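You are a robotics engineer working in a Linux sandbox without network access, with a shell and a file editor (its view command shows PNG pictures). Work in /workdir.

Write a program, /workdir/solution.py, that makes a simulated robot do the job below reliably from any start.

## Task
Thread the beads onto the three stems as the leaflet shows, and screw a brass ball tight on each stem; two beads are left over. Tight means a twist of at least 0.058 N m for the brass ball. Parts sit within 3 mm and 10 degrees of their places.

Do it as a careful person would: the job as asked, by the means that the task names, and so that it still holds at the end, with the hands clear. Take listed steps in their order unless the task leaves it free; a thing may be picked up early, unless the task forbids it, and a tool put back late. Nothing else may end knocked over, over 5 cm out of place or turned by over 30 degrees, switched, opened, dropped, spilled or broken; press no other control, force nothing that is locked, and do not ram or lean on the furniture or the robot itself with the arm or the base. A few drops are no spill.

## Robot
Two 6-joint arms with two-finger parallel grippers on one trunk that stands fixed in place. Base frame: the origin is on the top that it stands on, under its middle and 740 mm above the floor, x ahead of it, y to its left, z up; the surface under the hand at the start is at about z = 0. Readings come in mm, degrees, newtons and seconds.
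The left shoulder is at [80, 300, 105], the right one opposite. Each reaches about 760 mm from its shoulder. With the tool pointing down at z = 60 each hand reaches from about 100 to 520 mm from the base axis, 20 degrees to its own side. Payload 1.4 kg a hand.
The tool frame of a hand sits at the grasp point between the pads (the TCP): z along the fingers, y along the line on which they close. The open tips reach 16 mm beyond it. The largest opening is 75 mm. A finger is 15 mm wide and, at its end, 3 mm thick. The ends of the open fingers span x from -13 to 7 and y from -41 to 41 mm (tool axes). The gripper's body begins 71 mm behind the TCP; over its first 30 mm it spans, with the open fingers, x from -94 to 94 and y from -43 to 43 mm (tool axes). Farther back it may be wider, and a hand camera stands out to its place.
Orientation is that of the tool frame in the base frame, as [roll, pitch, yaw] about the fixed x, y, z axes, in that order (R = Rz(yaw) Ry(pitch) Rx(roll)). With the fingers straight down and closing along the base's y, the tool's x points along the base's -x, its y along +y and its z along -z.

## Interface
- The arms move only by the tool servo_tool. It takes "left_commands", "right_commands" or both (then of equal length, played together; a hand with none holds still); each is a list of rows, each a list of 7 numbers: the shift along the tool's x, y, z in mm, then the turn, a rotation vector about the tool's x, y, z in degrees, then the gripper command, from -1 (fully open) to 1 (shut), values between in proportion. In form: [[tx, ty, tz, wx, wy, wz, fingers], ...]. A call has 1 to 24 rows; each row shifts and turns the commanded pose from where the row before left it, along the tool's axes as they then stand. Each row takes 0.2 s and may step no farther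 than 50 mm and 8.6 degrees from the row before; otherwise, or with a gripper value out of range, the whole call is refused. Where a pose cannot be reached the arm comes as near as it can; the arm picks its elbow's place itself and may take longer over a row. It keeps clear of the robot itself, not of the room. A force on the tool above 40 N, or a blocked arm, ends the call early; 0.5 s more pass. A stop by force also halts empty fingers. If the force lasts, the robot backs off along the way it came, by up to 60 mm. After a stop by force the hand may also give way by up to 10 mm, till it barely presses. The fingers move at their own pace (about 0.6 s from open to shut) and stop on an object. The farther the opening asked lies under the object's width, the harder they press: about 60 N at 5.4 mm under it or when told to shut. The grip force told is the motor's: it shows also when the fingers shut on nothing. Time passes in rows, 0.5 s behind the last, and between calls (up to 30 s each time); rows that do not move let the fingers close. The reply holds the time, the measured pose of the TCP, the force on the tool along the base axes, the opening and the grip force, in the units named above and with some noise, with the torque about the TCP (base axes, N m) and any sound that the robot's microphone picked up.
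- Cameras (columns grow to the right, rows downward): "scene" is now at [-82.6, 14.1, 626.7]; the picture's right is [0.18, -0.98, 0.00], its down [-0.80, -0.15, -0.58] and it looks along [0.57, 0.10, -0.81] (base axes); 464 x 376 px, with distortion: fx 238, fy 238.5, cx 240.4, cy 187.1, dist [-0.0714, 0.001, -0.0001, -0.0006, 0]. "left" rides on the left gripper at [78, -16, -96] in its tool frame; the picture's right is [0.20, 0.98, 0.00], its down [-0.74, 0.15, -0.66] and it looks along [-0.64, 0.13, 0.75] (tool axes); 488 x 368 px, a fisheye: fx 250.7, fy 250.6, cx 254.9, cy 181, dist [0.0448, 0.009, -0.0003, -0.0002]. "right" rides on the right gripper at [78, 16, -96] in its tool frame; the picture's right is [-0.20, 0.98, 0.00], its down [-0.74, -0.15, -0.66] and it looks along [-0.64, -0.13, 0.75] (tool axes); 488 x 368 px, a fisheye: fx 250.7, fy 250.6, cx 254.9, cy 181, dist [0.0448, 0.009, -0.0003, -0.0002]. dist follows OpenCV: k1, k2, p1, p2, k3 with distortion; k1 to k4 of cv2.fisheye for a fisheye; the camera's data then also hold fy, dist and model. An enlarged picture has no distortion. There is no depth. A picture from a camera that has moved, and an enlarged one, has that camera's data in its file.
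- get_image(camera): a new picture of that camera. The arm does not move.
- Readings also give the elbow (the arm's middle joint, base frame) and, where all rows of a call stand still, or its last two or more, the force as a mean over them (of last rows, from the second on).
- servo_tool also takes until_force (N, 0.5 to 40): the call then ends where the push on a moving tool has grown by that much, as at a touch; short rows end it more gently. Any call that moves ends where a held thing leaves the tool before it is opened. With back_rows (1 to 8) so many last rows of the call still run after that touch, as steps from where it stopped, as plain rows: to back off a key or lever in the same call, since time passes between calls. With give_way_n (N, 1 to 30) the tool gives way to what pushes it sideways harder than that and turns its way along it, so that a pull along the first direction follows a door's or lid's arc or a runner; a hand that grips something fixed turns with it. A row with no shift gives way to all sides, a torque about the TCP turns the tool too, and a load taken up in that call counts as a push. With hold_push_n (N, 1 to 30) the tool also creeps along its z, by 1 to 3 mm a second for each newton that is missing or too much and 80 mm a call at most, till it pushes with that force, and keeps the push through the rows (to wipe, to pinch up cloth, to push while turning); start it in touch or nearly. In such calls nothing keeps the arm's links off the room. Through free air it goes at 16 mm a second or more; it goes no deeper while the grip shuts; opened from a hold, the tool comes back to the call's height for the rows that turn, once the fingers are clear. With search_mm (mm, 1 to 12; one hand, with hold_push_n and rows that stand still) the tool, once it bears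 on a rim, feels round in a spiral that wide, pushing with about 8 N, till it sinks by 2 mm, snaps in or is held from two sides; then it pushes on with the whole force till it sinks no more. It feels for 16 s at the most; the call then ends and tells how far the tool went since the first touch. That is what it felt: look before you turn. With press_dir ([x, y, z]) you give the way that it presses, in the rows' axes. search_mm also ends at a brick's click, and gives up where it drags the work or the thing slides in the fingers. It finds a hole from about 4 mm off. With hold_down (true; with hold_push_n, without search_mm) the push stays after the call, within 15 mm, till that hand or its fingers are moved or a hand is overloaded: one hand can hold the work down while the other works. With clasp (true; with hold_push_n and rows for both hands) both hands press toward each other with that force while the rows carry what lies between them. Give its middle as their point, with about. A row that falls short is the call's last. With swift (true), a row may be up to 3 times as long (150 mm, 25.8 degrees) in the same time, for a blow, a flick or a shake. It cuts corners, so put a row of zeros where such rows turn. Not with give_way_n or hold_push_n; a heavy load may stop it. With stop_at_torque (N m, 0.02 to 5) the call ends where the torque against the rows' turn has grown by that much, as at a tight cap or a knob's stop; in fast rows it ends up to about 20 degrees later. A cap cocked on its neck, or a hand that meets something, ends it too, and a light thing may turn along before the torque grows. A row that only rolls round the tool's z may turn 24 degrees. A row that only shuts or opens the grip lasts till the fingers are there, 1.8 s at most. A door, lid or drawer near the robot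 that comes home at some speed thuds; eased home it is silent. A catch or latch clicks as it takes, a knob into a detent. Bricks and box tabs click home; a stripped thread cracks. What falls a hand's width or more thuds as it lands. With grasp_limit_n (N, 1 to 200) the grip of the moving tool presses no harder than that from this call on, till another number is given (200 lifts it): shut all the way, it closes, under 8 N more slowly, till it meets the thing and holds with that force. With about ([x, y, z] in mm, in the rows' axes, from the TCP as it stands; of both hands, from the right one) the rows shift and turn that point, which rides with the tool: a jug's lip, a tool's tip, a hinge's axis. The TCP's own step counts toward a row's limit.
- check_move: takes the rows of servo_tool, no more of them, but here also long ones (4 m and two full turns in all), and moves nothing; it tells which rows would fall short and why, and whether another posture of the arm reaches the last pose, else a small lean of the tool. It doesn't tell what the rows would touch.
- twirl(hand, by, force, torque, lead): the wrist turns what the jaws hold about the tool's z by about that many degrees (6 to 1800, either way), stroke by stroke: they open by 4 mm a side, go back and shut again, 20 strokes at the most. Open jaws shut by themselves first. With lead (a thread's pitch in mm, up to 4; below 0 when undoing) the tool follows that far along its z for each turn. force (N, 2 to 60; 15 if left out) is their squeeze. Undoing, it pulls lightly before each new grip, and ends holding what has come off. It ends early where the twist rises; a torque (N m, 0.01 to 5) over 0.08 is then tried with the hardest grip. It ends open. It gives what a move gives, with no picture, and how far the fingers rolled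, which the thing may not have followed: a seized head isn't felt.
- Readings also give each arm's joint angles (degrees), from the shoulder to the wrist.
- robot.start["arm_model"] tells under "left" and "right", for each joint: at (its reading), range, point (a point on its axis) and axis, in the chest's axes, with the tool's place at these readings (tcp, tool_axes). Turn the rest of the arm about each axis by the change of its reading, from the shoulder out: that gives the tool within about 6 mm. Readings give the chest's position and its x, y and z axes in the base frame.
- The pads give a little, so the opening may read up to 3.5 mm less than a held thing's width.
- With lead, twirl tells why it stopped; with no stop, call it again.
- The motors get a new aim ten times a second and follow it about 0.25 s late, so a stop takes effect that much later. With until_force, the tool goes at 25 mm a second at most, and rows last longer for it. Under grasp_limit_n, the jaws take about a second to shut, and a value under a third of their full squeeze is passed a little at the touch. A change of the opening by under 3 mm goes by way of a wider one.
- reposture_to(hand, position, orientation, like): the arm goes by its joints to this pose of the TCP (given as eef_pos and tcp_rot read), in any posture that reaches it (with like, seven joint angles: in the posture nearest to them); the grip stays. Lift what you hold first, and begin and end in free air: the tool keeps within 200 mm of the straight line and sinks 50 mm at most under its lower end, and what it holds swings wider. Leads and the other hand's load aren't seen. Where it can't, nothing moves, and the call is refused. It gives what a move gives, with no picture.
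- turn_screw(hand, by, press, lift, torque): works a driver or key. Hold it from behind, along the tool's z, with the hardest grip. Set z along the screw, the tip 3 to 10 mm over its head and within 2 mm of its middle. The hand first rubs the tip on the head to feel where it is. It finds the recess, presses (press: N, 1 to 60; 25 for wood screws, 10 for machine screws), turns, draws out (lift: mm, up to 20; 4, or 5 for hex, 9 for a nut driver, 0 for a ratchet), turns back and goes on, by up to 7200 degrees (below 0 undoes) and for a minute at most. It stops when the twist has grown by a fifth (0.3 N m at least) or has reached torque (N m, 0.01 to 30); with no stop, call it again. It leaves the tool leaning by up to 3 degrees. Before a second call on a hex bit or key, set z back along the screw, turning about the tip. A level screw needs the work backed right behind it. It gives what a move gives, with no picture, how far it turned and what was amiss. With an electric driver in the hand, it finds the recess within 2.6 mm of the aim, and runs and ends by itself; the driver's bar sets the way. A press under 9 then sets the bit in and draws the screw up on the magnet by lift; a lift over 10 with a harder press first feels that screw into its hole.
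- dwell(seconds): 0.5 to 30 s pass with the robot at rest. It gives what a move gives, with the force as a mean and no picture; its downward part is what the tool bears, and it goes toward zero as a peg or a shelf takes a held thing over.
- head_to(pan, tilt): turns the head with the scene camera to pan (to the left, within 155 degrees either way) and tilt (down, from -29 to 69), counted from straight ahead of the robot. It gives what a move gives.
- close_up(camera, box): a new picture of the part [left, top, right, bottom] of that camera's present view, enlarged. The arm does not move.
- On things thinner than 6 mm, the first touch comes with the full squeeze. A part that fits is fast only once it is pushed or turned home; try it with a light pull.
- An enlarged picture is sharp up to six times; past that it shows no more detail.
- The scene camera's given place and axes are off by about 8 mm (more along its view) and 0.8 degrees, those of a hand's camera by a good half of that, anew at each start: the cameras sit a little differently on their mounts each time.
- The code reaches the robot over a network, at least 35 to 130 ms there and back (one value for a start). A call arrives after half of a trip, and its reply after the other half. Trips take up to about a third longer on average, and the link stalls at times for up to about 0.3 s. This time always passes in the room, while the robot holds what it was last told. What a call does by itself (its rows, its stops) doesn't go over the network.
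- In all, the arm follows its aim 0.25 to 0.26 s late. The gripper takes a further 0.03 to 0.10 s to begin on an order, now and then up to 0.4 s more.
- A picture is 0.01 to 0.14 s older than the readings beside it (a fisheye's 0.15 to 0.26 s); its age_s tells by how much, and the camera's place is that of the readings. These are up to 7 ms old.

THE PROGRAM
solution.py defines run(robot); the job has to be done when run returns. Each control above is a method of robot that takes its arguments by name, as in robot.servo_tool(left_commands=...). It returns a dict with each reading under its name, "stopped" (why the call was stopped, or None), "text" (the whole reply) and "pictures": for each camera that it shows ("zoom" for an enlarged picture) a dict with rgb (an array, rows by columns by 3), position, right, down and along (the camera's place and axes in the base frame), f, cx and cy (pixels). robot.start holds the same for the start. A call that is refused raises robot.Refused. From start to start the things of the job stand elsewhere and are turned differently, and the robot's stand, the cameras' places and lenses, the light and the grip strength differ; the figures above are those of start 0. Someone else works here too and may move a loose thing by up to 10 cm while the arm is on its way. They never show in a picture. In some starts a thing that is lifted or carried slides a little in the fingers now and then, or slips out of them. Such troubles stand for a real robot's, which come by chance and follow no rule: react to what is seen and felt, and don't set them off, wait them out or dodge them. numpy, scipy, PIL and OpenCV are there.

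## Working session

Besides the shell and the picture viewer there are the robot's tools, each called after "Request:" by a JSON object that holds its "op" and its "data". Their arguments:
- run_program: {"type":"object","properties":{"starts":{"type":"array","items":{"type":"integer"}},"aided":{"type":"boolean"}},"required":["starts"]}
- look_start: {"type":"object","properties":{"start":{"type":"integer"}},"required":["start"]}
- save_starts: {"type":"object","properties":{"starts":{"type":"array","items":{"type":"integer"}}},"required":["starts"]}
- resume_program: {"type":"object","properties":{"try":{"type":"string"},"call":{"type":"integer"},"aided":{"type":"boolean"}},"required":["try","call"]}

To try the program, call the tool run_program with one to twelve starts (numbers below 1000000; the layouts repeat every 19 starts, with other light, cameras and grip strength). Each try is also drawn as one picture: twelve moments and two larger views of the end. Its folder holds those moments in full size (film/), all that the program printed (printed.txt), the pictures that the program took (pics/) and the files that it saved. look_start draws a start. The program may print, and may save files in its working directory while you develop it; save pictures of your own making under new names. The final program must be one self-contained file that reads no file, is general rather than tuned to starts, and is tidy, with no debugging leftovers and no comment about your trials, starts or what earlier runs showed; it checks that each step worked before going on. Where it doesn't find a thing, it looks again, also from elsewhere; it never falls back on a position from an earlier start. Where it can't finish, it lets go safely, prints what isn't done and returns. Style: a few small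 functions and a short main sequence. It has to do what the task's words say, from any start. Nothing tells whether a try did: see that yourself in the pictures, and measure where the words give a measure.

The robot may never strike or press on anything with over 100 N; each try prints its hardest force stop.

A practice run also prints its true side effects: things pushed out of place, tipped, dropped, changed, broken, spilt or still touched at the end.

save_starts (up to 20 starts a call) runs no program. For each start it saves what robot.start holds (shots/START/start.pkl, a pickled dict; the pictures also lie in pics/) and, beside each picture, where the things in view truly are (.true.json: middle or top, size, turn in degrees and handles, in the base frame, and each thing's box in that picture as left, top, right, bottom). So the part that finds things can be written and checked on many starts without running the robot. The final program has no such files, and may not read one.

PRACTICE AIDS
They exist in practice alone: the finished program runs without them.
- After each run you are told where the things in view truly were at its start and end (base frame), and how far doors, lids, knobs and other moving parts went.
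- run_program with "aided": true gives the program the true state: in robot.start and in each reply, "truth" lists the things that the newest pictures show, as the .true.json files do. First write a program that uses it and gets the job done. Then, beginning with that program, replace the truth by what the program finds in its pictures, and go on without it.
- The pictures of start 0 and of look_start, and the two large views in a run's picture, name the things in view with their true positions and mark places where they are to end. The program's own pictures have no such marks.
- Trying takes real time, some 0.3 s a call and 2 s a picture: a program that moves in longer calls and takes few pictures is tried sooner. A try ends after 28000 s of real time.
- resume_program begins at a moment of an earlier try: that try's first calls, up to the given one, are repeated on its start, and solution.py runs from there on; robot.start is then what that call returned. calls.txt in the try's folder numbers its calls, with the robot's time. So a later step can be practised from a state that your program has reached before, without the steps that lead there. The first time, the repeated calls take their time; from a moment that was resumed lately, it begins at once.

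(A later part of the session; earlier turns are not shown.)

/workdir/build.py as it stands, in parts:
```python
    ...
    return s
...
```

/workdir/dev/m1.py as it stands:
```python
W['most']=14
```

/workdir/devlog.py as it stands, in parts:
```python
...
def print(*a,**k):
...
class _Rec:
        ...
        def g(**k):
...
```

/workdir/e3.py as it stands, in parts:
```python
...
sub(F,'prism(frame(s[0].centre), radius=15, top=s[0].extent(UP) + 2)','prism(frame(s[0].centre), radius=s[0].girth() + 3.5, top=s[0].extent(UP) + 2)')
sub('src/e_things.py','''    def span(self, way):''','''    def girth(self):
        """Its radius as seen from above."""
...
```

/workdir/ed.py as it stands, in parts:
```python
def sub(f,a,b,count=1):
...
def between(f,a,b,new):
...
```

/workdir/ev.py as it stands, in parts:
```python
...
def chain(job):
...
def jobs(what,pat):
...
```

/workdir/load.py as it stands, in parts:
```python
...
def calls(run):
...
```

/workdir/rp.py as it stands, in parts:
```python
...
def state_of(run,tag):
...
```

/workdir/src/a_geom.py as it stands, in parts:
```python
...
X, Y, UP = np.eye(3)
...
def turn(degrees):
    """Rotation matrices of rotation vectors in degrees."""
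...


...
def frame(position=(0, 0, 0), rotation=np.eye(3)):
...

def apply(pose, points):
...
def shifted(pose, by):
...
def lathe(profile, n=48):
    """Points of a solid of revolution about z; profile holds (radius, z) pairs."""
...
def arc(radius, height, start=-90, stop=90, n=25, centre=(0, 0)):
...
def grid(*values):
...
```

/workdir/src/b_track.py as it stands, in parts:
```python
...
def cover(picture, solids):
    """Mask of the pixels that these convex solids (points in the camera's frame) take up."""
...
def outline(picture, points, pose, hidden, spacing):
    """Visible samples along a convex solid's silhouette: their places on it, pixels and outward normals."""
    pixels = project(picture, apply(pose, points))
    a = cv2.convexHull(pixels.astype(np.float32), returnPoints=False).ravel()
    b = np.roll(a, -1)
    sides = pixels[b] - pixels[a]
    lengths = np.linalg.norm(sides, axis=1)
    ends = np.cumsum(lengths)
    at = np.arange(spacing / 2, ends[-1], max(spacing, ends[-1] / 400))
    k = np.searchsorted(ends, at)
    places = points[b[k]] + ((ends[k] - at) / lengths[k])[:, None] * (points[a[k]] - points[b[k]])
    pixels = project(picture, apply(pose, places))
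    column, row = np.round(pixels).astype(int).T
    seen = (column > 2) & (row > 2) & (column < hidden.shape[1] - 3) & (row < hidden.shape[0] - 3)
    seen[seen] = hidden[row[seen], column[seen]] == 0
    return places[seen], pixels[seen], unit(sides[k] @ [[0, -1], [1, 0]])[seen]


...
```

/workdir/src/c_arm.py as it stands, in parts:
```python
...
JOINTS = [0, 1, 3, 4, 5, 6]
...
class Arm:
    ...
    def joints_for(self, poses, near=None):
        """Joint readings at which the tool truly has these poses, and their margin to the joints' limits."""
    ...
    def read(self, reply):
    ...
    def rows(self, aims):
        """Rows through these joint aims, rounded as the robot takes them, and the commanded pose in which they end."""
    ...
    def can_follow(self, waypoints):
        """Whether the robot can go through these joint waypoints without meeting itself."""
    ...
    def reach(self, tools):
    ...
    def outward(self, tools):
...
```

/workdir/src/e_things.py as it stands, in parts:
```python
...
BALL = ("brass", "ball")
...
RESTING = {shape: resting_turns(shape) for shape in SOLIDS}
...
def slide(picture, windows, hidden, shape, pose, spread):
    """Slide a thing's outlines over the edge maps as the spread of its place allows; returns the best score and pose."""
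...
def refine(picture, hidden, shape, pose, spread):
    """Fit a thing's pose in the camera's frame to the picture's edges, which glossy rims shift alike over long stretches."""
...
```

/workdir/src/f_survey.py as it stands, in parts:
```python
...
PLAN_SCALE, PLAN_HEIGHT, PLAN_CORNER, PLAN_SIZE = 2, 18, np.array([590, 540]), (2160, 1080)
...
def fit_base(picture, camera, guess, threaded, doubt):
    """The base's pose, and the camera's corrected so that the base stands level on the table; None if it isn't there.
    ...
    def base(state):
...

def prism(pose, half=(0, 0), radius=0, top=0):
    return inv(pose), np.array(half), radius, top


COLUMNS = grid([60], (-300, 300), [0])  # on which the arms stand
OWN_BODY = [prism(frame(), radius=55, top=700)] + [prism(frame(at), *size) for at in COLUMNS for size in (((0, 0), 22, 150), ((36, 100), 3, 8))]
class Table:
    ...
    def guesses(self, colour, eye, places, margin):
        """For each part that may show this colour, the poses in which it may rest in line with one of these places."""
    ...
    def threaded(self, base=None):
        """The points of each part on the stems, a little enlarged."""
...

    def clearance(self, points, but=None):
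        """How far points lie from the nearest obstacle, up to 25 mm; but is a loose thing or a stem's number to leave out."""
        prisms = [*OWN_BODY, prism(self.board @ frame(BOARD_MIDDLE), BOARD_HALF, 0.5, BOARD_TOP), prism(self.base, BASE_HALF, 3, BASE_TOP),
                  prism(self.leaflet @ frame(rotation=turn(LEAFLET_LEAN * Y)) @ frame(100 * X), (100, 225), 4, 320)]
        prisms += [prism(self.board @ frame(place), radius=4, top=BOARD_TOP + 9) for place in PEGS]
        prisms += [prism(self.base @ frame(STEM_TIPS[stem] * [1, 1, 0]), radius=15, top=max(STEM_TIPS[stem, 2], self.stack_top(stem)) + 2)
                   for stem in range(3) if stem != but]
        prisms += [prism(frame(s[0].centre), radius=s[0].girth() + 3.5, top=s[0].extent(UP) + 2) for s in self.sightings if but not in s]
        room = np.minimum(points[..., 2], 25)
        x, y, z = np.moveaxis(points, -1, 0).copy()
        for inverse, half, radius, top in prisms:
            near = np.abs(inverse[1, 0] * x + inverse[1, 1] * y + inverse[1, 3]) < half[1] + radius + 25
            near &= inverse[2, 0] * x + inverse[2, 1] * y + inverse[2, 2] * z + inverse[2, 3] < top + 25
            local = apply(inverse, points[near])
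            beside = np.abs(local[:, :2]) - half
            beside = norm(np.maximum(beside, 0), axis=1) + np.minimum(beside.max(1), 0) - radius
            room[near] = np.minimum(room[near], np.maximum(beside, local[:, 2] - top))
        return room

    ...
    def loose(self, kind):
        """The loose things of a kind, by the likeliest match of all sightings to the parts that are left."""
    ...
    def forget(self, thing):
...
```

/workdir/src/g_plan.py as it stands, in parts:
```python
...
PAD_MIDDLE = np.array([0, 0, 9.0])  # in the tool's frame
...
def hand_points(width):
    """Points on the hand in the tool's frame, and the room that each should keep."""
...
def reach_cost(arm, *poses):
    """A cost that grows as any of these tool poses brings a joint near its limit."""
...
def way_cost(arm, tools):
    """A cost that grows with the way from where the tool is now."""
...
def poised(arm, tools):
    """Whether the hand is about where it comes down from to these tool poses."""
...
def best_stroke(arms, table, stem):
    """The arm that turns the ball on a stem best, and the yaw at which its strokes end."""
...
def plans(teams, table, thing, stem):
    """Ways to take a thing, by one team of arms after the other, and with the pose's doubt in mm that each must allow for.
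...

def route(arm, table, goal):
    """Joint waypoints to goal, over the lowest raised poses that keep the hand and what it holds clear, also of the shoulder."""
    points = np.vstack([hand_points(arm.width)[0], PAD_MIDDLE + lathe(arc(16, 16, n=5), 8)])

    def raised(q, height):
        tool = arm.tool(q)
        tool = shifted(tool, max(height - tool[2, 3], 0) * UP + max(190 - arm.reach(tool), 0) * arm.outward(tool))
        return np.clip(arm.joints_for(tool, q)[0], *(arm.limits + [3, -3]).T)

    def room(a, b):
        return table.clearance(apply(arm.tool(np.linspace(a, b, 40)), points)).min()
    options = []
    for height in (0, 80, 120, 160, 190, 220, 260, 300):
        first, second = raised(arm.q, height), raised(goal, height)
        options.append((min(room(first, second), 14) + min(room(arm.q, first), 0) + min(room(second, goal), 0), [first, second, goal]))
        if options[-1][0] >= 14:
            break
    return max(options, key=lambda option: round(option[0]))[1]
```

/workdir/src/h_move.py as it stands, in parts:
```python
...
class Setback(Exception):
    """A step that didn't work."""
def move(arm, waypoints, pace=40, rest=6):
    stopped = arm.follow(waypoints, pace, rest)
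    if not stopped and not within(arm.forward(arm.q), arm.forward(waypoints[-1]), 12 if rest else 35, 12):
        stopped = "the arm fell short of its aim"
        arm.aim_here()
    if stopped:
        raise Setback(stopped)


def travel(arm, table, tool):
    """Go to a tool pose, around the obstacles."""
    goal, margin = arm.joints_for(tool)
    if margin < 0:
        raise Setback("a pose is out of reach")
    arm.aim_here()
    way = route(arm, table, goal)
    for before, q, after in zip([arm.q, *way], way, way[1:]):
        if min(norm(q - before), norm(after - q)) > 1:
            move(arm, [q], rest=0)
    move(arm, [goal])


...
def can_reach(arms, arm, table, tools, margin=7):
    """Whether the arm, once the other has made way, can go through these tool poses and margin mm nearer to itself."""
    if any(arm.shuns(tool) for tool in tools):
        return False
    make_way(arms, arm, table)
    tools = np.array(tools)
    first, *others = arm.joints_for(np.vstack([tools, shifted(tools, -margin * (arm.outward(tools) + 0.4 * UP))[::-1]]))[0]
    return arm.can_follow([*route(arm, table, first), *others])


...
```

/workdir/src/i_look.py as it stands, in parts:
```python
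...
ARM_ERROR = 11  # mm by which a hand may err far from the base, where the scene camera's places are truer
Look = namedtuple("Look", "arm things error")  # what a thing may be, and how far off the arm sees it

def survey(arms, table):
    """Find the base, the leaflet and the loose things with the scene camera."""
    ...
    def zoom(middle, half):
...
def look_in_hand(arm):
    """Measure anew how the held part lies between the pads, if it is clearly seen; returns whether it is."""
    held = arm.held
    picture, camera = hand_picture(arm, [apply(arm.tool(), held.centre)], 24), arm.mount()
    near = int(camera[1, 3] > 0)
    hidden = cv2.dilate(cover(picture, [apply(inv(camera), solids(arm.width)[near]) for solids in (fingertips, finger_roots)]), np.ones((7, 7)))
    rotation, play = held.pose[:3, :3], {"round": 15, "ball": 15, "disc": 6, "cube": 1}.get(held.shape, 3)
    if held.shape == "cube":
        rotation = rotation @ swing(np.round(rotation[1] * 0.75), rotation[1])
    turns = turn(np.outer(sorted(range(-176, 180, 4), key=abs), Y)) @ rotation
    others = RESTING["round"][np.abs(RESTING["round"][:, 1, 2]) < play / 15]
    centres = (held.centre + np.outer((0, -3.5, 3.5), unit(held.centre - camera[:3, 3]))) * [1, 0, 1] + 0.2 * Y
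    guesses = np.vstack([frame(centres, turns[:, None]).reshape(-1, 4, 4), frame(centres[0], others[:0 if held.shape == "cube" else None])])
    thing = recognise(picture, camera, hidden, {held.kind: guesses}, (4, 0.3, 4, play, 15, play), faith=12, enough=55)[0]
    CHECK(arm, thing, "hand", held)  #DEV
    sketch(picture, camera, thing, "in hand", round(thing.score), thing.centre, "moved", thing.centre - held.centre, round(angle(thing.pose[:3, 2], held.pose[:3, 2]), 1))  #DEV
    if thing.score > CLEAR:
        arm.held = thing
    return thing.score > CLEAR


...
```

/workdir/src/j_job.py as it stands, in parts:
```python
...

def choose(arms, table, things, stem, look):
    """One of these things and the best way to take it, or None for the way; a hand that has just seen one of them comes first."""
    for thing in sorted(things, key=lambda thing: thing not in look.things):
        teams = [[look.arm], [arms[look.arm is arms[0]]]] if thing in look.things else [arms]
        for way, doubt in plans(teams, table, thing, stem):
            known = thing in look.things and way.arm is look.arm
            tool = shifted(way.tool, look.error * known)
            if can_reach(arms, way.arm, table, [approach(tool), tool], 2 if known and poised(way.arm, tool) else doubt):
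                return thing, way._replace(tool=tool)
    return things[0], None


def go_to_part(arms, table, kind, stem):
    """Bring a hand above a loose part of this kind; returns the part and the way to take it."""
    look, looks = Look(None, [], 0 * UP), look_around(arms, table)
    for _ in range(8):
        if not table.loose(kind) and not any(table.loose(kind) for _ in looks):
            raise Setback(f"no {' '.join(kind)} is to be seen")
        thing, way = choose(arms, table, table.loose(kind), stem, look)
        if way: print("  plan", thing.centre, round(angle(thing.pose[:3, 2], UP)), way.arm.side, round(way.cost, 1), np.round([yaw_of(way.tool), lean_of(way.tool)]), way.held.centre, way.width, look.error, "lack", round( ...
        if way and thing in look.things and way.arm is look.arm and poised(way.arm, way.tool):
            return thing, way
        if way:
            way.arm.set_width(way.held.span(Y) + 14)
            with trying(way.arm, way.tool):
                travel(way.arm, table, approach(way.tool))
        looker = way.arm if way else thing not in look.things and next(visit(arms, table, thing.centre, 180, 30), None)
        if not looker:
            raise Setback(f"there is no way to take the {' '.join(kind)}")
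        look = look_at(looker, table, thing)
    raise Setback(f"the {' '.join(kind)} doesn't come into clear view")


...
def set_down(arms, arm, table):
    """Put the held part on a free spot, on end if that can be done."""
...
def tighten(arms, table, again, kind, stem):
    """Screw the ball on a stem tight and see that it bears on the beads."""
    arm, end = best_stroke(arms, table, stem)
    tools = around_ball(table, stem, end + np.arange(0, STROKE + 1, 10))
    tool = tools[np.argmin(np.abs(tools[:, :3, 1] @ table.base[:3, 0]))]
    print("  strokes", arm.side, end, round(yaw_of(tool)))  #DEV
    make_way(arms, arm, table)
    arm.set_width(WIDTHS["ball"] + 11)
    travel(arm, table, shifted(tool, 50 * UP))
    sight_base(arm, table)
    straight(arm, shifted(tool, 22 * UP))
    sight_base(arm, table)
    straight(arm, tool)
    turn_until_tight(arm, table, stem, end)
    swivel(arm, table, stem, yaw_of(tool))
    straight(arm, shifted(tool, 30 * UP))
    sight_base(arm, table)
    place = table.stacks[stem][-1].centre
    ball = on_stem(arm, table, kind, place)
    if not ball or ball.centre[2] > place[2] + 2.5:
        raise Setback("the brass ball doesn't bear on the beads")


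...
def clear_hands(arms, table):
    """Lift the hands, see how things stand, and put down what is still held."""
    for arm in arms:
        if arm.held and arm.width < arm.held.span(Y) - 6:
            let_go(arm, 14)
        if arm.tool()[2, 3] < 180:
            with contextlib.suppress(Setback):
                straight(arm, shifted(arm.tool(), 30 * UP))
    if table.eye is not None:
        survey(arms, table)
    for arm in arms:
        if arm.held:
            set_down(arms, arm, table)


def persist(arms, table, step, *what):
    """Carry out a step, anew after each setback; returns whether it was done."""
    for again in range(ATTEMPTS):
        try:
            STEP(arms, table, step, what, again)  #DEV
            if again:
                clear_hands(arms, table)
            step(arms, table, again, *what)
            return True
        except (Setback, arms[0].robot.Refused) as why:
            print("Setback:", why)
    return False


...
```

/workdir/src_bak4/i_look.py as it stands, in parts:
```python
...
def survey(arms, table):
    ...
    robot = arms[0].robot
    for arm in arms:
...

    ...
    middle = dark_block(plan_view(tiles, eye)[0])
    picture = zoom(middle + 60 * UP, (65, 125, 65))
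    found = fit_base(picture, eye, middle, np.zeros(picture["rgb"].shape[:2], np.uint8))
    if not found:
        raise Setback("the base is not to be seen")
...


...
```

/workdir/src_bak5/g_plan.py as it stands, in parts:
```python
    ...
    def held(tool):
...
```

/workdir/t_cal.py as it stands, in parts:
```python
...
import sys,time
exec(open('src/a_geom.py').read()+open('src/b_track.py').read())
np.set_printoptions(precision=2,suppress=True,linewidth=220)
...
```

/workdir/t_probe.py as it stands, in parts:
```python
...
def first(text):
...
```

```bash
cd /workdir && cat > e.py <<'EOF'
from ed import *
f='src/f_survey.py'
sub(f,'''    def clearance(self, points, but=None):
        """How far points lie from the nearest obstacle, up to 25 mm; but is a loose thing or a stem's number to leave out."""
        prisms = [*OWN_BODY, prism(''','''    def clearance(self, points, but=None, body=OWN_BODY):
        """How far points lie from the nearest obstacle, up to 25 mm; but is a loose thing or a stem's number to leave out."""
        prisms = [*body, prism(''')
f='src/g_plan.py'
between(f,'def route(',None,'''def route(arm, table, goal):
    """Joint waypoints to goal over the lowest raised poses that clear all things, and if may be the robot too; none if no poses do."""
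    points = np.vstack([hand_points(arm.width)[0], PAD_MIDDLE + lathe(arc(16, 16, n=5), 8)])

    def raised(q, height):
        tool = arm.tool(q)
        tool = shifted(tool, max(height - tool[2, 3], 0) * UP + max(190 - arm.reach(tool), 0) * arm.outward(tool))
        return np.clip(arm.joints_for(tool, q)[0], *(arm.limits + [3, -3]).T)

    def room(way, body):
        up, across, down = (table.clearance(apply(arm.tool(np.linspace(a, b, 40)), points), body=body).min() for a, b in zip([arm.q, *way], way))
        return round(min(up, 0) + min(across, 14) + min(down, 0))
    options = []
    for height in (0, 80, 120, 160, 190, 220, 260, 300):
        way = [raised(arm.q, height), raised(goal, height), goal]
        options.append((min(room(way, []), 8), room(way, OWN_BODY), way))
        if options[-1][1] >= 14:
            break
    to_things, _, way = max(options, key=lambda option: option[:2])
    if to_things < 8: print("   route", [o[:2] for o in options])  #DEV
    return way if to_things > 0 else []
''')
f='src/h_move.py'
sub(f,'12 if rest else 35, 12)','20 if rest else 35, 12)')
sub(f,'''    way = route(arm, table, goal)
''','''    way = route(arm, table, goal)
    if not way:
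        raise Setback("there is no clear way to a pose")
''')
sub(f,'''    return arm.can_follow([*route(arm, table, first), *others])
''','''    way = route(arm, table, first)
    return bool(way) and arm.can_follow(way + others)
''')
f='src/i_look.py'
sub(f,'''    others = RESTING["round"][np.abs(RESTING["round"][:, 1, 2]) < play / 15]
''','''    others = RESTING["round"][np.abs(RESTING["round"][:, 1, 2]) < play / 15]
    if held.shape == "cube":
        others = np.concatenate([turns[:23] @ turn(90 * axis) for axis in (X, Y)])
''')
sub(f,'''frame(centres[0], others[:0 if held.shape == "cube" else None])''','''frame(centres[0], others)''')
f='src/j_job.py'
sub(f,'''def choose(arms, table, things, stem, look):
    """One of these things and the best way to take it, or None for the way; a hand that has just seen one of them comes first."""
''','''def choose(arms, table, things, stem, look, hurry):
    """One of these things and the best way to take it, or None for the way.

    A hand that has just seen one of them comes first; in a hurry, so does any way for which it is poised.
    """
''')
sub(f,'''        for way, doubt in plans(teams, table, thing, stem):
''','''        options = plans(teams, table, thing, stem)
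        for way, doubt in sorted(options, key=lambda option: not poised(option[0].arm, option[0].tool)) if hurry else options:
''')
sub(f,'''    for _ in range(8):
        if not table.loose(kind)''','''    for turn_number in range(8):
        if not table.loose(kind)''')
sub(f,'table.loose(kind), stem, look)','table.loose(kind), stem, look, hurry=turn_number > 2)')
sub(f,'''    tool = tools[np.argmin(np.abs(tools[:, :3, 1] @ table.base[:3, 0]))]
''','''    tool = tools[np.argmin(5 * np.abs(tools[:, :3, 1] @ table.base[:3, 0]) + reach_cost(arm, shifted(tools, 50 * UP)))]
''')
sub(f,'''    if table.eye is not None:
        survey(arms, table)
    for arm in arms:
        if arm.held:
            set_down(arms, arm, table)
''','''    try:
        if table.eye is not None:
            survey(arms, table)
    finally:
        for arm in arms:
            if arm.held:
                set_down(arms, arm, table)
''')
EOF
python3 e.py; sed -n '/^def look_in_hand/,/return thing.score/p' src/i_look.py; cat t_seq.py | head -30; cat ev.py | head -40
```

```text
def look_in_hand(arm):
    """Measure anew how the held part lies between the pads, if it is clearly seen; returns whether it is."""
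    held = arm.held
    picture, camera = hand_picture(arm, [apply(arm.tool(), held.centre)], 24), arm.mount()
    near = int(camera[1, 3] > 0)
    hidden = cv2.dilate(cover(picture, [apply(inv(camera), solids(arm.width)[near]) for solids in (fingertips, finger_roots)]), np.ones((7, 7)))
    rotation, play = held.pose[:3, :3], {"round": 15, "ball": 15, "disc": 6, "cube": 1}.get(held.shape, 3)
    if held.shape == "cube":
        rotation = rotation @ swing(np.round(rotation[1] * 0.75), rotation[1])
    turns = turn(np.outer(sorted(range(-176, 180, 4), key=abs), Y)) @ rotation
    others = RESTING["round"][np.abs(RESTING["round"][:, 1, 2]) < play / 15]
    if held.shape == "cube":
        others = np.concatenate([turns[:23] @ turn(90 * axis) for axis in (X, Y)])
    centres = (held.centre + np.outer((0, -3.5, 3.5), unit(held.centre - camera[:3, 3]))) * [1, 0, 1] + 0.2 * Y
    guesses = np.vstack([frame(centres, turns[:, None]).reshape(-1, 4, 4), frame(centres[0], others)])
    thing = recognise(picture, camera, hidden, {held.kind: guesses}, (4, 0.3, 4, play, 15, play), faith=12, enough=55)[0]
    CHECK(arm, thing, "hand", held)  #DEV
    sketch(picture, camera, thing, "in hand", round(thing.score), thing.centre, "moved", thing.centre - held.centre, round(angle(thing.pose[:3, 2], held.pose[:3, 2]), 1))  #DEV
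    if thing.score > CLEAR:
        arm.held = thing
    return thing.score > CLEAR
"""python3 t_seq.py run tag colour shape stem [n] : planned regrasp sequence from a saved state"""
exec(open('rp.py').read())
def desc(T): return (round(yaw_of(T)),round(lean_of(T)))
def sequence(arms,tb,th,stem,n=4):
    kind=th.kind
    for it in range(5):
        t0=time.time();W=[w for w,_ in itertools.islice(plans([arms],tb,th,stem),n)];s=f"  {kind} {th.centre} tilt {angle(th.pose[:3,2],UP):.0f} az {np.degrees(np.arctan2(th.pose[1,2],th.pose[0,2])):.0f}"
        print(s,[(w.arm.side[0],round(w.cost,1),desc(w.tool),round(w.width),round(w.lack,1),round(w.arm.reach(w.tool))) for w in W],round(time.time()-t0,1),'s')
        if not W: return
        w=W[0];tb.forget(th);h=Thing(kind,inv(w.tool)@th.pose);P,pc=over_stem(w.arm,tb,h,stem)
        if pc.min()<np.inf: return print('     -> stem',desc(P[pc.argmin()]))
        spot=free_spot(w.arm,tb)
        for m in ('on end','lying','anyhow'):
            P,pc=on_spot(w.arm,tb,h,spot,m)
            if pc.min()<np.inf: break
        P=P[pc.argmin()];print('     ->',m,spot,desc(P),round(angle((P@h.pose)[:3,2],UP)))
        th=Thing(kind,frame(apply(P,h.centre)) if m=='on end' else P@h.pose,99);tb.add([th])
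if __name__=='__main__':
    arms,t=state_of('runs/'+sys.argv[1],sys.argv[2]);sequence(arms,t,t.loose(tuple(sys.argv[3:5]))[0],int(sys.argv[5]),int((sys.argv[6:] or [4])[0]))
"""python3 ev.py hand|look [runs glob] : replays the looks of earlier runs with the present source"""
exec(open('rp.py').read())
show=lambda *a:0
SEEN=[None];SK=[None]
def CHECK(arm,th,*a): SEEN[0]=Thing(th.kind,th.pose.copy(),th.score)
def sketch(picture,camera,thing,*a): SK[0]=(picture,camera,Thing(thing.kind,thing.pose.copy(),thing.score))
def drawn(label):
    picture,camera,thing=SK[0];pose=inv(camera)@thing.pose;none=np.zeros(picture['rgb'].shape[:2],np.uint8);im=picture['rgb'][...,::-1].copy()
    for points in features(thing.shape,pose):
        for u in outline(picture,points,pose,none,8)[1]: cv2.circle(im,tuple(np.round(u*16).astype(int)),14,(0,255,0),-1,cv2.LINE_AA,4)
    c=project(picture,pose[:3,3]);h=int(19*picture['f']/pose[2,3]);im=cv2.getRectSubPix(im,(2*h,2*h),tuple(map(float,c)));im=cv2.resize(im,(250,250),interpolation=cv2.INTER_AREA)
    cv2.putText(im,label,(2,12),0,0.42,(255,0,255),1);return im
def fold(t): return min(t,180-t)
def errors(l,a,F,th):
    at=apply(F,th.centre);w=unit(at-a.camera()[:3,3]);tilt=fold(angle((F@th.pose)[:3,2],UP))
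    if l['truth'] is None: return np.nan,np.nan,np.nan,tilt
    d=l['truth']-at;return d@w,norm(d-d@w*w),tilt-fold(l['full']['tilt']),tilt
def chain(job):
    run,Ls=job;out=[];held=None
    for l in Ls:
        a,t,pic=world_of(run,l);t0=time.time();tag=f"{run[5:8]}/{run[14:]}#{l['shown']}";margin=0
        try:
            if l['what']=='hand':
                a.held=held or Thing(*l['prior']);look_in_hand(a);held=a.held
            else:
                things=look_at(a,t,Thing(*l['prior']))[0];margin=things[0].score-(things[1].score if len(things)>1 else 0) if things else 0
        except Setback as e: pass
        th=SEEN[0];e=errors(l,a,a.tool() if l['what']=='hand' else np.eye(4),th)
        view=fold(angle((inv(SK[0][1])@th.pose)[:3,2],(inv(SK[0][1])@th.pose)[:3,3]))
        out.append(dict(tag=tag,kind=th.kind,want=l['kind'],score=th.score,margin=margin,depth=e[0],across=e[1],dtilt=e[2],tilt=e[3],view=view,time=time.time()-t0,pose=th.pose,im=drawn(f"{tag} s{th.score:.0f} t{e[3]:.0f} e{e[2]:.0f}")))
    return out
def jobs(what,pat):
    J=[]
    for run in sorted(sum([glob.glob('runs/'+p+'*') for p in pat.split(',')],[])):
        if not os.path.exists(run+'/looks.pkl'): continue
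        last=None
        for l in looks_of(run):
            if l['what']==what:
                if what=='hand' and last is not None and last['what']=='hand' and last['kind']==l['kind']: J[-1][1].append(l)
                else: J.append((run,[l]))
```

```bash
cd /workdir && sed -n 40,80p ev.py; cat > t_cube.py <<'EOF'
src=open('ev.py').read();exec(src[:src.index("if __name__")])
from multiprocessing import Pool
J=[j for j in jobs('hand','027,028,031') if j[1][0]['kind'][1]=='cube']
def one(j):
    run,Ls=j;out=[]
    global recognise
    R=recognise
    def spy(picture,camera,hidden,guesses,sigmas,faith,enough):
        (k,g),=guesses.items();a=R(picture,camera,hidden,{k:g[:267]},sigmas,0,1e9)[0];y=g[267:][np.abs(g[267:,1,2])>.9]
        b=R(picture,camera,hidden,{k:y},sigmas,0,1e9)[0].score if len(y) else np.nan
        out.append((round(a.score),round(b) if b==b else None));return R(picture,camera,hidden,guesses,sigmas,faith,enough)
    recognise=spy;res=chain(j);recognise=R
    return [(r['tag'],r['kind'][0],o,round(r['dtilt']) if r['dtilt']==r['dtilt'] else None) for r,o in zip(res,out)]
with Pool(2) as p:
    for r in p.imap(one,J): print(r[0][:2],[x[2:] for x in r],flush=True)
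EOF
export OMP_NUM_THREADS=1 OPENBLAS_NUM_THREADS=1; timeout 560 python3 t_cube.py
```

```text
                else: J.append((run,[l]))
            last=l
    return J
if __name__=='__main__':
    from multiprocessing import Pool
    what=sys.argv[1];J=jobs(what,sys.argv[2] if len(sys.argv)>2 else '024,025')
    if len(sys.argv)>3: J=[j for j in J if eval(sys.argv[3],dict(l=j[1][0],n=len(j[1]),fold=fold,run=j[0]))]
    cv2.setNumThreads(1);R=sum(Pool(2).map(chain,J,4),[]);pickle.dump(R,open(f'ev_{what}.pkl','wb'))
    print(len(R),'looks; s each',np.mean([r['time'] for r in R]).round(2))
    for shape in SOLIDS:
        S=[r for r in R if r['kind'][1]==shape and np.isfinite(r['depth'])]
        if not S: continue
        g=lambda k:np.array([r[k] for r in S])
        print(f"{shape:12}{len(S):4} depth {np.median(g('depth')):.1f} sd {g('depth').std():.1f} tilt>4: {(abs(g('dtilt'))>4).sum()} >8: {(abs(g('dtilt'))>8).sum()} score",np.percentile(g('score'),[0,10,50,100]).round(),'other kind',sum(r['kind']!=r['want'] for r in S))
    bad=sorted([r for r in R if abs(r['dtilt'])>5 or r['kind']!=r['want'] or abs(r['depth'])>5],key=lambda r:-abs(np.nan_to_num(r['dtilt'])))
    if bad: mont([r['im'] for r in bad[:24]],'v/a.png',6)
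    print(len(bad),'bad')
('027/78#60', 'white') [((28, 28), 0)]
('027/78#63', 'white') [((39, 20), 0), ((37, 27), 1), ((28, 18), 1)]
('027/78#98', 'blue') [((53, 29), 0), ((60, 35), 0), ((60, 35), -1), ((59, 34), 1)]
('027/80#59', 'white') [((38, 21), -1), ((38, 28), -1), ((33, 20), -1)]
('027/80#96', 'blue') [((49, 29), 0), ((27, 16), -3), ((47, 28), 0), ((46, 23), 0), ((50, 28), 0)]
('027/81#61', 'white') [((29, 19), -2)]
('027/81#64', 'white') [((31, 18), 1), ((35, 20), -2), ((29, 21), 2), ((35, 21), -1), ((32, 21), 2), ((34, 20), -1), ((33, 26), 2)]
('027/82#63', 'white') [((35, 23), 2), ((41, 28), 0), ((37, 27), 0)]
('027/82#98', 'blue') [((45, 26), -1), ((50, 27), 0), ((42, 33), 0)]
('027/83#57', 'white') [((38, 23), 1), ((38, 30), -2), ((35, 26), 0)]
('027/83#92', 'blue') [((39, 22), 1), ((38, 20), 1), ((41, 22), 0), ((40, 20), 0), ((43, 23), 1)]
('027/85#57', 'white') [((46, 29), 0), ((47, 30), -2), ((46, 28), -1), ((35, 18), 2)]
('027/85#95', 'blue') [((54, 29), 1), ((57, 32), -1), ((52, 27), 0)]
('027/88#75', 'white') [((41, 29), 0), ((38, 23), 1), ((42, 22), 0)]
('027/88#110', 'blue') [((45, 27), 0), ((51, 28), -1), ((49, 27), 0)]
('027/89#65', 'white') [((41, 28), 1), ((31, 24), 0), ((41, 22), 0)]
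('027/89#102', 'blue') [((52, 26), -1), ((49, 24), 1), ((57, 31), 1)]
('027/90#59', 'white') [((44, 29), 1), ((39, 24), -2), ((41, 23), 0)]
('027/91#59', 'white') [((40, 24), 0), ((33, 23), -1), ((36, 24), 0)]
('027/91#94', 'blue') [((46, 23), 1), ((41, 23), 0), ((46, 24), 0)]
('027/94#57', 'white') [((40, 20), 1), ((37, 27), -1), ((30, 21), 1)]
('027/94#94', 'blue') [((36, 20), 1), ((39, 20), 0), ((47, 25), -1)]
('028/100#57', 'white') [((29, 20), -2)]
('028/100#60', 'white') [((32, 15), 1), ((35, 18), -1), ((39, 21), 2), ((35, 18), -1), ((37, 20), 2), ((35, 18), -1), ((28, 17), 2)]
('028/101#73', 'white') [((33, 23), 1), ((38, 24), 0), ((39, 27), -1)]
('028/101#108', 'blue') [((44, 25), 2), ((49, 30), -1), ((45, 27), 0), ((45, 31), 0), ((46, 27), 0), ((45, 30), 0), ((48, 30), 0)]
('028/103#57', 'white') [((43, 23), 2), ((47, 28), 0), ((44, 25), 0)]
('028/103#92', 'blue') [((50, 24), 0), ((56, 31), 0), ((53, 26), 0)]
('028/105#57', 'white') [((41, 21), 0), ((40, 30), -1), ((37, 26), 1)]
('028/106#59', 'white') [((49, 32), -1), ((23, 20), -2), ((45, 26), 0)]
('028/106#94', 'blue') [((51, 25), 0), ((57, 34), -1), ((53, 30), 0)]
('028/109#59', 'white') [((44, 29), 2), ((41, 24), -1), ((39, 26), 1)]
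('028/109#113', 'blue') [((51, 22), -1), ((50, 24), 2), ((49, 18), 2)]
('028/111#57', 'white') [((38, 19), 0), ((36, 21), -1), ((32, 23), 1)]
('028/111#92', 'blue') [((55, 31), 1), ((55, 31), -1), ((53, 27), 1)]
('028/112#57', 'white') [((48, 29), 0), ((32, 24), -1), ((34, 24), 0)]
('028/112#92', 'blue') [((52, 26), 0), ((55, 31), 0), ((52, 29), 1)]
('028/95#62', 'white') [((47, 27), 2), ((40, 27), 0), ((36, 26), 1)]
('028/95#97', 'blue') [((54, 29), 1), ((48, 22), -1), ((47, 28), 0)]
('028/96#60', 'white') [((29, 29), 0)]
('028/96#63', 'white') [((29, 14), 0), ((39, 26), 1), ((41, 25), 0)]
('028/96#101', 'blue') [((48, 24), -1), ((54, 30), -1), ((45, 27), 1)]
('028/97#60', 'white') [((27, 27), 1)]
('028/97#62', 'white') [((39, 21), 1), ((35, 31), 0), ((23, 22), 1)]
('028/97#97', 'blue') [((42, 22), 1), ((55, 30), 0), ((56, 34), 0)]
('028/98#81', 'white') [((30, 16), 0), ((30, 22), 0), ((35, 27), -1)]
('028/98#117', 'blue') [((47, 16), 0), ((50, 25), -1), ((38, 29), 2)]
('031/191#72', 'white') [((28, 29), -1)]
('031/191#75', 'white') [((33, 15), 0), ((32, 21), 1), ((36, 25), 1)]
('031/191#110', 'blue') [((45, 25), 1), ((48, 28), -1), ((49, 26), 0)]
('031/193#59', 'white') [((39, 21), 1), ((43, 26), -1), ((40, 24), -1)]
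('031/193#96', 'blue') [((42, 23), 1), ((49, 28), -1), ((51, 28), 1)]
('031/195#57', 'white') [((25, 17), -2)]
('031/195#60', 'white') [((28, 13), 3), ((27, 13), -2), ((32, 20), 1)]
('031/195#102', 'blue') [((47, 23), -1), ((53, 28), 0), ((50, 25), 1)]
('031/196#59', 'white') [((28, 22), 1), ((32, 24), 0), ((31, 23), 0)]
('031/196#94', 'blue') [((38, 27), 0), ((49, 26), 1), ((54, 30), 0)]
('031/200#57', 'white') [((40, 23), -1), ((36, 32), 0), ((30, 23), 1)]
('031/200#92', 'blue') [((55, 29), 0), ((56, 30), -1), ((52, 27), 1)]
('031/201#61', 'white') [((48, 33), 2), ((39, 24), -1), ((40, 26), 1)]
('031/201#99', 'blue') [((51, 25), 0), ((57, 32), -1), ((49, 28), 0)]
('031/202#57', 'white') [((37, 32), 0), ((36, 22), 0), ((39, 23), 0)]
('031/202#92', 'blue') [((52, 27), 1), ((47, 24), 0), ((44, 21), 1)]
('031/203#57', 'white') [((37, 26), 0), ((29, 21), 1), ((40, 20), 1)]
('031/203#98', 'blue') [((47, 26), 0), ((49, 29), 1), ((46, 25), 1)]
('031/204#64', 'white') [((33, 16), -1), ((38, 24), -1), ((28, 17), -1)]
('031/204#111', 'blue') [((47, 25), 1), ((35, 19), -2), ((35, 22), 2), ((46, 26), -1), ((44, 22), 0)]
('031/205#73', 'white') [((36, 23), 0), ((32, 28), -1), ((37, 24), 1)]
('031/205#118', 'blue') [((46, 25), -1), ((45, 27), 1), ((40, 26), 0)]
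('031/207#57', 'white') [((44, 28), 0), ((48, 32), 0), ((38, 25), 1)]
('031/207#92', 'blue') [((56, 31), 1), ((57, 31), -1), ((54, 27), 0)]
('031/208#60', 'white') [((35, 21), -1), ((34, 29), 0), ((31, 25), 1)]
('031/208#100', 'blue') [((20, 28), -87), ((24, 25), -89), ((19, 18), -88), ((26, 25), -84), ((23, 18), -82), ((28, 26), -87), ((26, 18), -77)]
('031/208#119', 'blue') [((32, 29), 0)]
('031/208#122', 'blue') [((38, 22), 0), ((43, 24), 0), ((40, 17), -1)]
```

```bash
cd /workdir && cp src_bak6/i_look.py src/i_look.py && python3 build.py final && awk 'length>140' solution.py | wc -l && awk 'length>140{print length": "$0}' solution.py | cut -c1-190; cat > t_names.py <<'EOF'
import ast,collections,re
s=open('solution.py').read();T=ast.parse(s);uses=collections.Counter(re.findall(r'\w+',s))
for n in ast.walk(T):
    if isinstance(n,(ast.FunctionDef,ast.ClassDef)) and uses[n.name]<2: print('unused def',n.name)
    if isinstance(n,ast.FunctionDef):
        names=collections.Counter(x.id for x in ast.walk(n) if isinstance(x,ast.Name) and isinstance(x.ctx,ast.Load))
        for a in n.args.args:
            if a.arg not in names and a.arg!='self': print('unused arg',n.name,a.arg)
        for x in ast.walk(n):
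            if isinstance(x,ast.Name) and isinstance(x.ctx,ast.Store) and x.id not in names and x.id!='_': print('unused local',n.name,x.id)
for n in T.body:
    if isinstance(n,ast.Assign):
        for x in ast.walk(n):
            if isinstance(x,ast.Name) and isinstance(x.ctx,ast.Store) and uses[x.id]<2: print('unused global',x.id)
    if isinstance(n,(ast.Import,ast.ImportFrom)):
        for a in n.names:
            if uses[a.asname or a.name]<2: print('unused import',a.name)
EOF
python3 t_names.py; python3 -c "
import ast
s=open('solution.py').read()
L=[(n.end_lineno-n.lineno+1,n.name) for n in ast.walk(ast.parse(s)) if isinstance(n,ast.FunctionDef)];print(len(L),sorted(L)[::-1][:12])"
```

```text
1612 lines
11
148:     return state, np.linalg.inv(information), np.array([good[owner == i].mean() if (owner == i).sum() > 20 else np.nan for i in range(len(solids))])
153:             near = np.array([0, 25, 75, 50, 90, 0]) + np.multiply.outer(np.degrees(np.arctan2(way[..., 1], way[..., 0])) * self.axes[0, 2], np.eye(6)[0])
146:         fits = np.array([refine(picture, hidden, shape, slide(picture, windows, hidden, shape, pose, spread)[1], spread * np.repeat([1, ease], 3))
142:     return min(grid(range(200, 440, 3), range(-250, 250, 3), [0]), key=lambda at: light[tuple(np.int32(PLAN_SCALE * (PLAN_CORNER - at[:2])))])
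144: OWN_BODY = [prism(frame(), radius=55, top=700)] + [prism(frame(at), *size) for at in COLUMNS for size in (((0, 0), 22, 150), ((36, 100), 3, 8))]
144:     costs = np.array([reach_cost(arm, tools) + np.where(room > 2, 3 / (1 + np.abs(room)), np.inf) + way_cost(arm, tools).min() for arm in arms])
141:     costs = np.where((lean >= leans[0]) & (lean <= leans[1]), np.minimum(((lean - 20) / 10) ** 2, 4 + np.abs(lean) / 30) + 6 * askew, np.inf)
145:         up, across, down = (table.clearance(apply(arm.tool(np.linspace(a, b, 40)), points), body=body).min() for a, b in zip([arm.q, *way], way))
143:     found = fit_base(zoom(middle + 60 * UP, (65, 125, 65)), eye, frame(middle, table.base[:3, :3]), table.threaded(frame()), table.eye is None)
158:     for yaw, distance, height, lean in ((50, 120, 200, 25), (75, 170, 130, 35), (20, 100, 210, 20), (45, 20, 200, 25), (35, 140, 190, 30), (60, 90, 200, 25)):
144:     hidden = cv2.dilate(cover(picture, [apply(inv(camera), solids(arm.width)[near]) for solids in (fingertips, finger_roots)]), np.ones((7, 7)))
unused arg tighten again
unused arg stand_clear again
unused def run
175 [(39, 'track'), (28, 'recognise'), (23, 'ways'), (21, 'look_at'), (20, 'tighten'), (20, 'survey'), (20, 'route'), (18, 'on_spot'), (18, 'go_to_part'), (18, 'clearance'), (17, 'look_in_hand'), (17, 'line_up')]
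```

```bash
cd /workdir && cat > e.py <<'EOF'
from ed import *
sub('src/b_track.py' if 'np.linalg.inv(information)' in open('src/b_track.py').read() else 'src/a_geom.py','''    return state, np.linalg.inv(information), np.array([good[owner == i].mean() if (owner == i).sum() > 20 else np.nan for i in range(len(solids))])
''','''    shares = [good[owner == i].mean() if (owner == i).sum() > 20 else np.nan for i in range(len(solids))]
    return state, inv(information), np.array(shares)
''')
sub('src/c_arm.py','''            near = np.array([0, 25, 75, 50, 90, 0]) + np.multiply.outer(np.degrees(np.arctan2(way[..., 1], way[..., 0])) * self.axes[0, 2], np.eye(6)[0])
''','''            heading = np.degrees(np.arctan2(way[..., 1], way[..., 0])) * self.axes[0, 2]
            near = np.array([0, 25, 75, 50, 90, 0]) + np.multiply.outer(heading, np.eye(6)[0])
''')
sub('src/e_things.py','''        fits = np.array([refine(picture, hidden, shape, slide(picture, windows, hidden, shape, pose, spread)[1], spread * np.repeat([1, ease], 3))
                         for pose, ease in starts])
''','''        starts = [(slide(picture, windows, hidden, shape, pose, spread)[1], ease) for pose, ease in starts]
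        fits = np.array([refine(picture, hidden, shape, pose, spread * np.repeat([1, ease], 3)) for pose, ease in starts])
''')
f='src/f_survey.py'
sub(f,'''    return min(grid(range(200, 440, 3), range(-250, 250, 3), [0]), key=lambda at: light[tuple(np.int32(PLAN_SCALE * (PLAN_CORNER - at[:2])))])
''','''    places = grid(range(200, 440, 3), range(-250, 250, 3), [0])
    return min(places, key=lambda at: light[tuple(np.int32(PLAN_SCALE * (PLAN_CORNER - at[:2])))])
''')
sub(f,'''OWN_BODY = [prism(frame(), radius=55, top=700)] + [prism(frame(at), *size) for at in COLUMNS for size in (((0, 0), 22, 150), ((36, 100), 3, 8))]
''','''OWN_BODY = [prism(frame(), radius=55, top=700), *(prism(frame(at), radius=22, top=150) for at in COLUMNS),
            *(prism(frame(at), (36, 100), 3, 8) for at in COLUMNS)]
''')
sub(f,'''def prism(pose, half=(0, 0), radius=0, top=0):
''','''def prism(pose, half=(0, 0), radius=0, top=0):
    """An obstacle: a rectangle of these half sides, widened by radius, up to top."""
''')
f='src/g_plan.py'
sub(f,'''    costs = np.array([reach_cost(arm, tools) + np.where(room > 2, 3 / (1 + np.abs(room)), np.inf) + way_cost(arm, tools).min() for arm in arms])
''','''    costs = np.where(room > 2, 3 / (1 + np.abs(room)), np.inf) + [reach_cost(arm, tools) + way_cost(arm, tools).min() for arm in arms]
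''')
sub(f,'''    costs = np.where((lean >= leans[0]) & (lean <= leans[1]), np.minimum(((lean - 20) / 10) ** 2, 4 + np.abs(lean) / 30) + 6 * askew, np.inf)
''','''    costs = np.minimum(((lean - 20) / 10) ** 2, 4 + np.abs(lean) / 30) + 6 * askew
    costs[(lean < leans[0]) | (lean > leans[1])] = np.inf
''')
sub(f,'''        up, across, down = (table.clearance(apply(arm.tool(np.linspace(a, b, 40)), points), body=body).min() for a, b in zip([arm.q, *way], way))
''','''        legs = apply(arm.tool(np.linspace([arm.q, *way[:2]], way, 40)), points)
        up, across, down = table.clearance(legs, body=body).min((0, 2))
''')
f='src/i_look.py'
sub(f,'''    found = fit_base(zoom(middle + 60 * UP, (65, 125, 65)), eye, frame(middle, table.base[:3, :3]), table.threaded(frame()), table.eye is None)
''','''    picture = zoom(middle + 60 * UP, (65, 125, 65))
    found = fit_base(picture, eye, frame(middle, table.base[:3, :3]), table.threaded(frame()), table.eye is None)
''')
sub(f,'''    for yaw, distance, height, lean in ((50, 120, 200, 25), (75, 170, 130, 35), (20, 100, 210, 20), (45, 20, 200, 25), (35, 140, 190, 30), (60, 90, 200, 25)):
''','''    for yaw, distance, height, lean in BASE_VIEWS:
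''')
sub(f,'''Look = namedtuple''','''BASE_VIEWS = [  # the hand's yaw, distance, height and lean for looks at the base
    (50, 120, 200, 25), (75, 170, 130, 35), (20, 100, 210, 20), (45, 20, 200, 25), (35, 140, 190, 30), (60, 90, 200, 25)]
Look = namedtuple''')
sub(f,'''    hidden = cv2.dilate(cover(picture, [apply(inv(camera), solids(arm.width)[near]) for solids in (fingertips, finger_roots)]), np.ones((7, 7)))
''','''    finger = [apply(inv(camera), solids(arm.width)[near]) for solids in (fingertips, finger_roots)]
    hidden = cv2.dilate(cover(picture, finger), np.ones((7, 7)))
''')
f='src/j_job.py'
sub(f,'''    """Carry out a step, anew after each setback; returns whether it was done."""''','''    """Carry out a step, anew after each setback; it is told how many there were. Returns whether it was done."""''')
import re
for f in ('src/a_geom.py','src/b_track.py'):
    s=open(f).read().replace('np.linalg.inv(','inv(').replace('np.linalg.norm(','norm(');open(f,'w').write(s)
EOF
python3 e.py; grep -n "np.linalg.\(inv\|norm\)(" src/*; cat > t_route2.py <<'EOF'
exec(open('rp.py').read())
run='runs/031_start196';arms,t=state_of(run,'15_0');C=calls(run);a=arms[1]
Q=lambda n:np.array(C[n][3]['right_joint angles'])[JOINTS]
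a.q,goal,a.width=Q(595),Q(599),16.6
t.forget(min(t.loose(BALL),key=lambda b:norm(b.centre-[379,68,28])))
t0=time.time();print([a.tool(q)[:3,3] for q in route(a,t,goal)],time.time()-t0)
print(best_stroke(arms,t,1)[1]);print(len(list(itertools.islice(plans([arms],t,t.loose(BALL)[0],1),5))))
# all travels of the run under the new rule
for run in sorted(glob.glob('runs/031_*')):
    C=calls(run);steps=[(int(l.split('call ')[1].split()[0]),l.split()[1]) for l in open(run+'/log.txt') if l.startswith('STEP')][1:];n=0
    for i,(k,name,kw,r) in enumerate(C[:-2]):
        if name!='reposture_to' or k<steps[0][0]: continue
        side=kw['hand'];j=i
        while j+1<len(C) and C[j+1][1]=='servo_tool' and side+'_commands' in C[j+1][2] and len(C[j+1][2][side+'_commands'])>1:
            j+=1;rows=np.array(C[j][2][side+'_commands'])
            if len(rows)>5 and np.abs(rows[-5:,:3]).max()<0.3 or np.abs(rows[:,:3]).max()<0.3: break
        if j==i: continue
        tag=[s for s in steps if s[0]<k][-1:]
        if not tag: continue
        arms,t=state_of(run,tag[0][1]);a=arms[side=='right'];Q=lambda n:np.array(C[n][3][side+'_joint angles'])[JOINTS]
        a.q,a.width=Q(i),r[side+'_width'];n+=1
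        if not route(a,t,Q(j)): print('   NONE',run,k,a.tool()[:3,3],a.tool(Q(j))[:3,3])
    print(run,n,flush=True)
EOF
export OMP_NUM_THREADS=1 OPENBLAS_NUM_THREADS=1; timeout 500 python3 t_route2.py 2>&1 | cut -c1-200
```

```text
[array([422.48,  77.35, 195.03]), array([137.58, -68.04, 190.  ]), array([137.58, -68.04,  68.43])] 0.30494093894958496
-100
5
runs/031_start191 41
runs/031_start193 38
runs/031_start195 46
runs/031_start196 42
   route [(-26, -26), (-15, -15), (-92, -92), (-37, -37), (-20, -20), (-10, -10), (-9, -9), (-7, -7)]
   NONE runs/031_start200 327 [144.83 234.37  27.13] [144.54 233.61  23.18]
   route [(-28, -28), (-19, -19), (-93, -93), (-37, -37), (-21, -21), (-11, -11), (-11, -11), (-9, -9)]
   NONE runs/031_start200 331 [145.47 233.45  23.62] [144.43 233.22  22.65]
runs/031_start200 38
runs/031_start201 39
runs/031_start202 39
runs/031_start203 39
runs/031_start204 45
runs/031_start205 71
runs/031_start207 48
runs/031_start208 57
```

```bash
cd /workdir && cp -r src src_bak7 && python3 build.py dev/state.py dev/m1.py
```

```text
1720 lines
```

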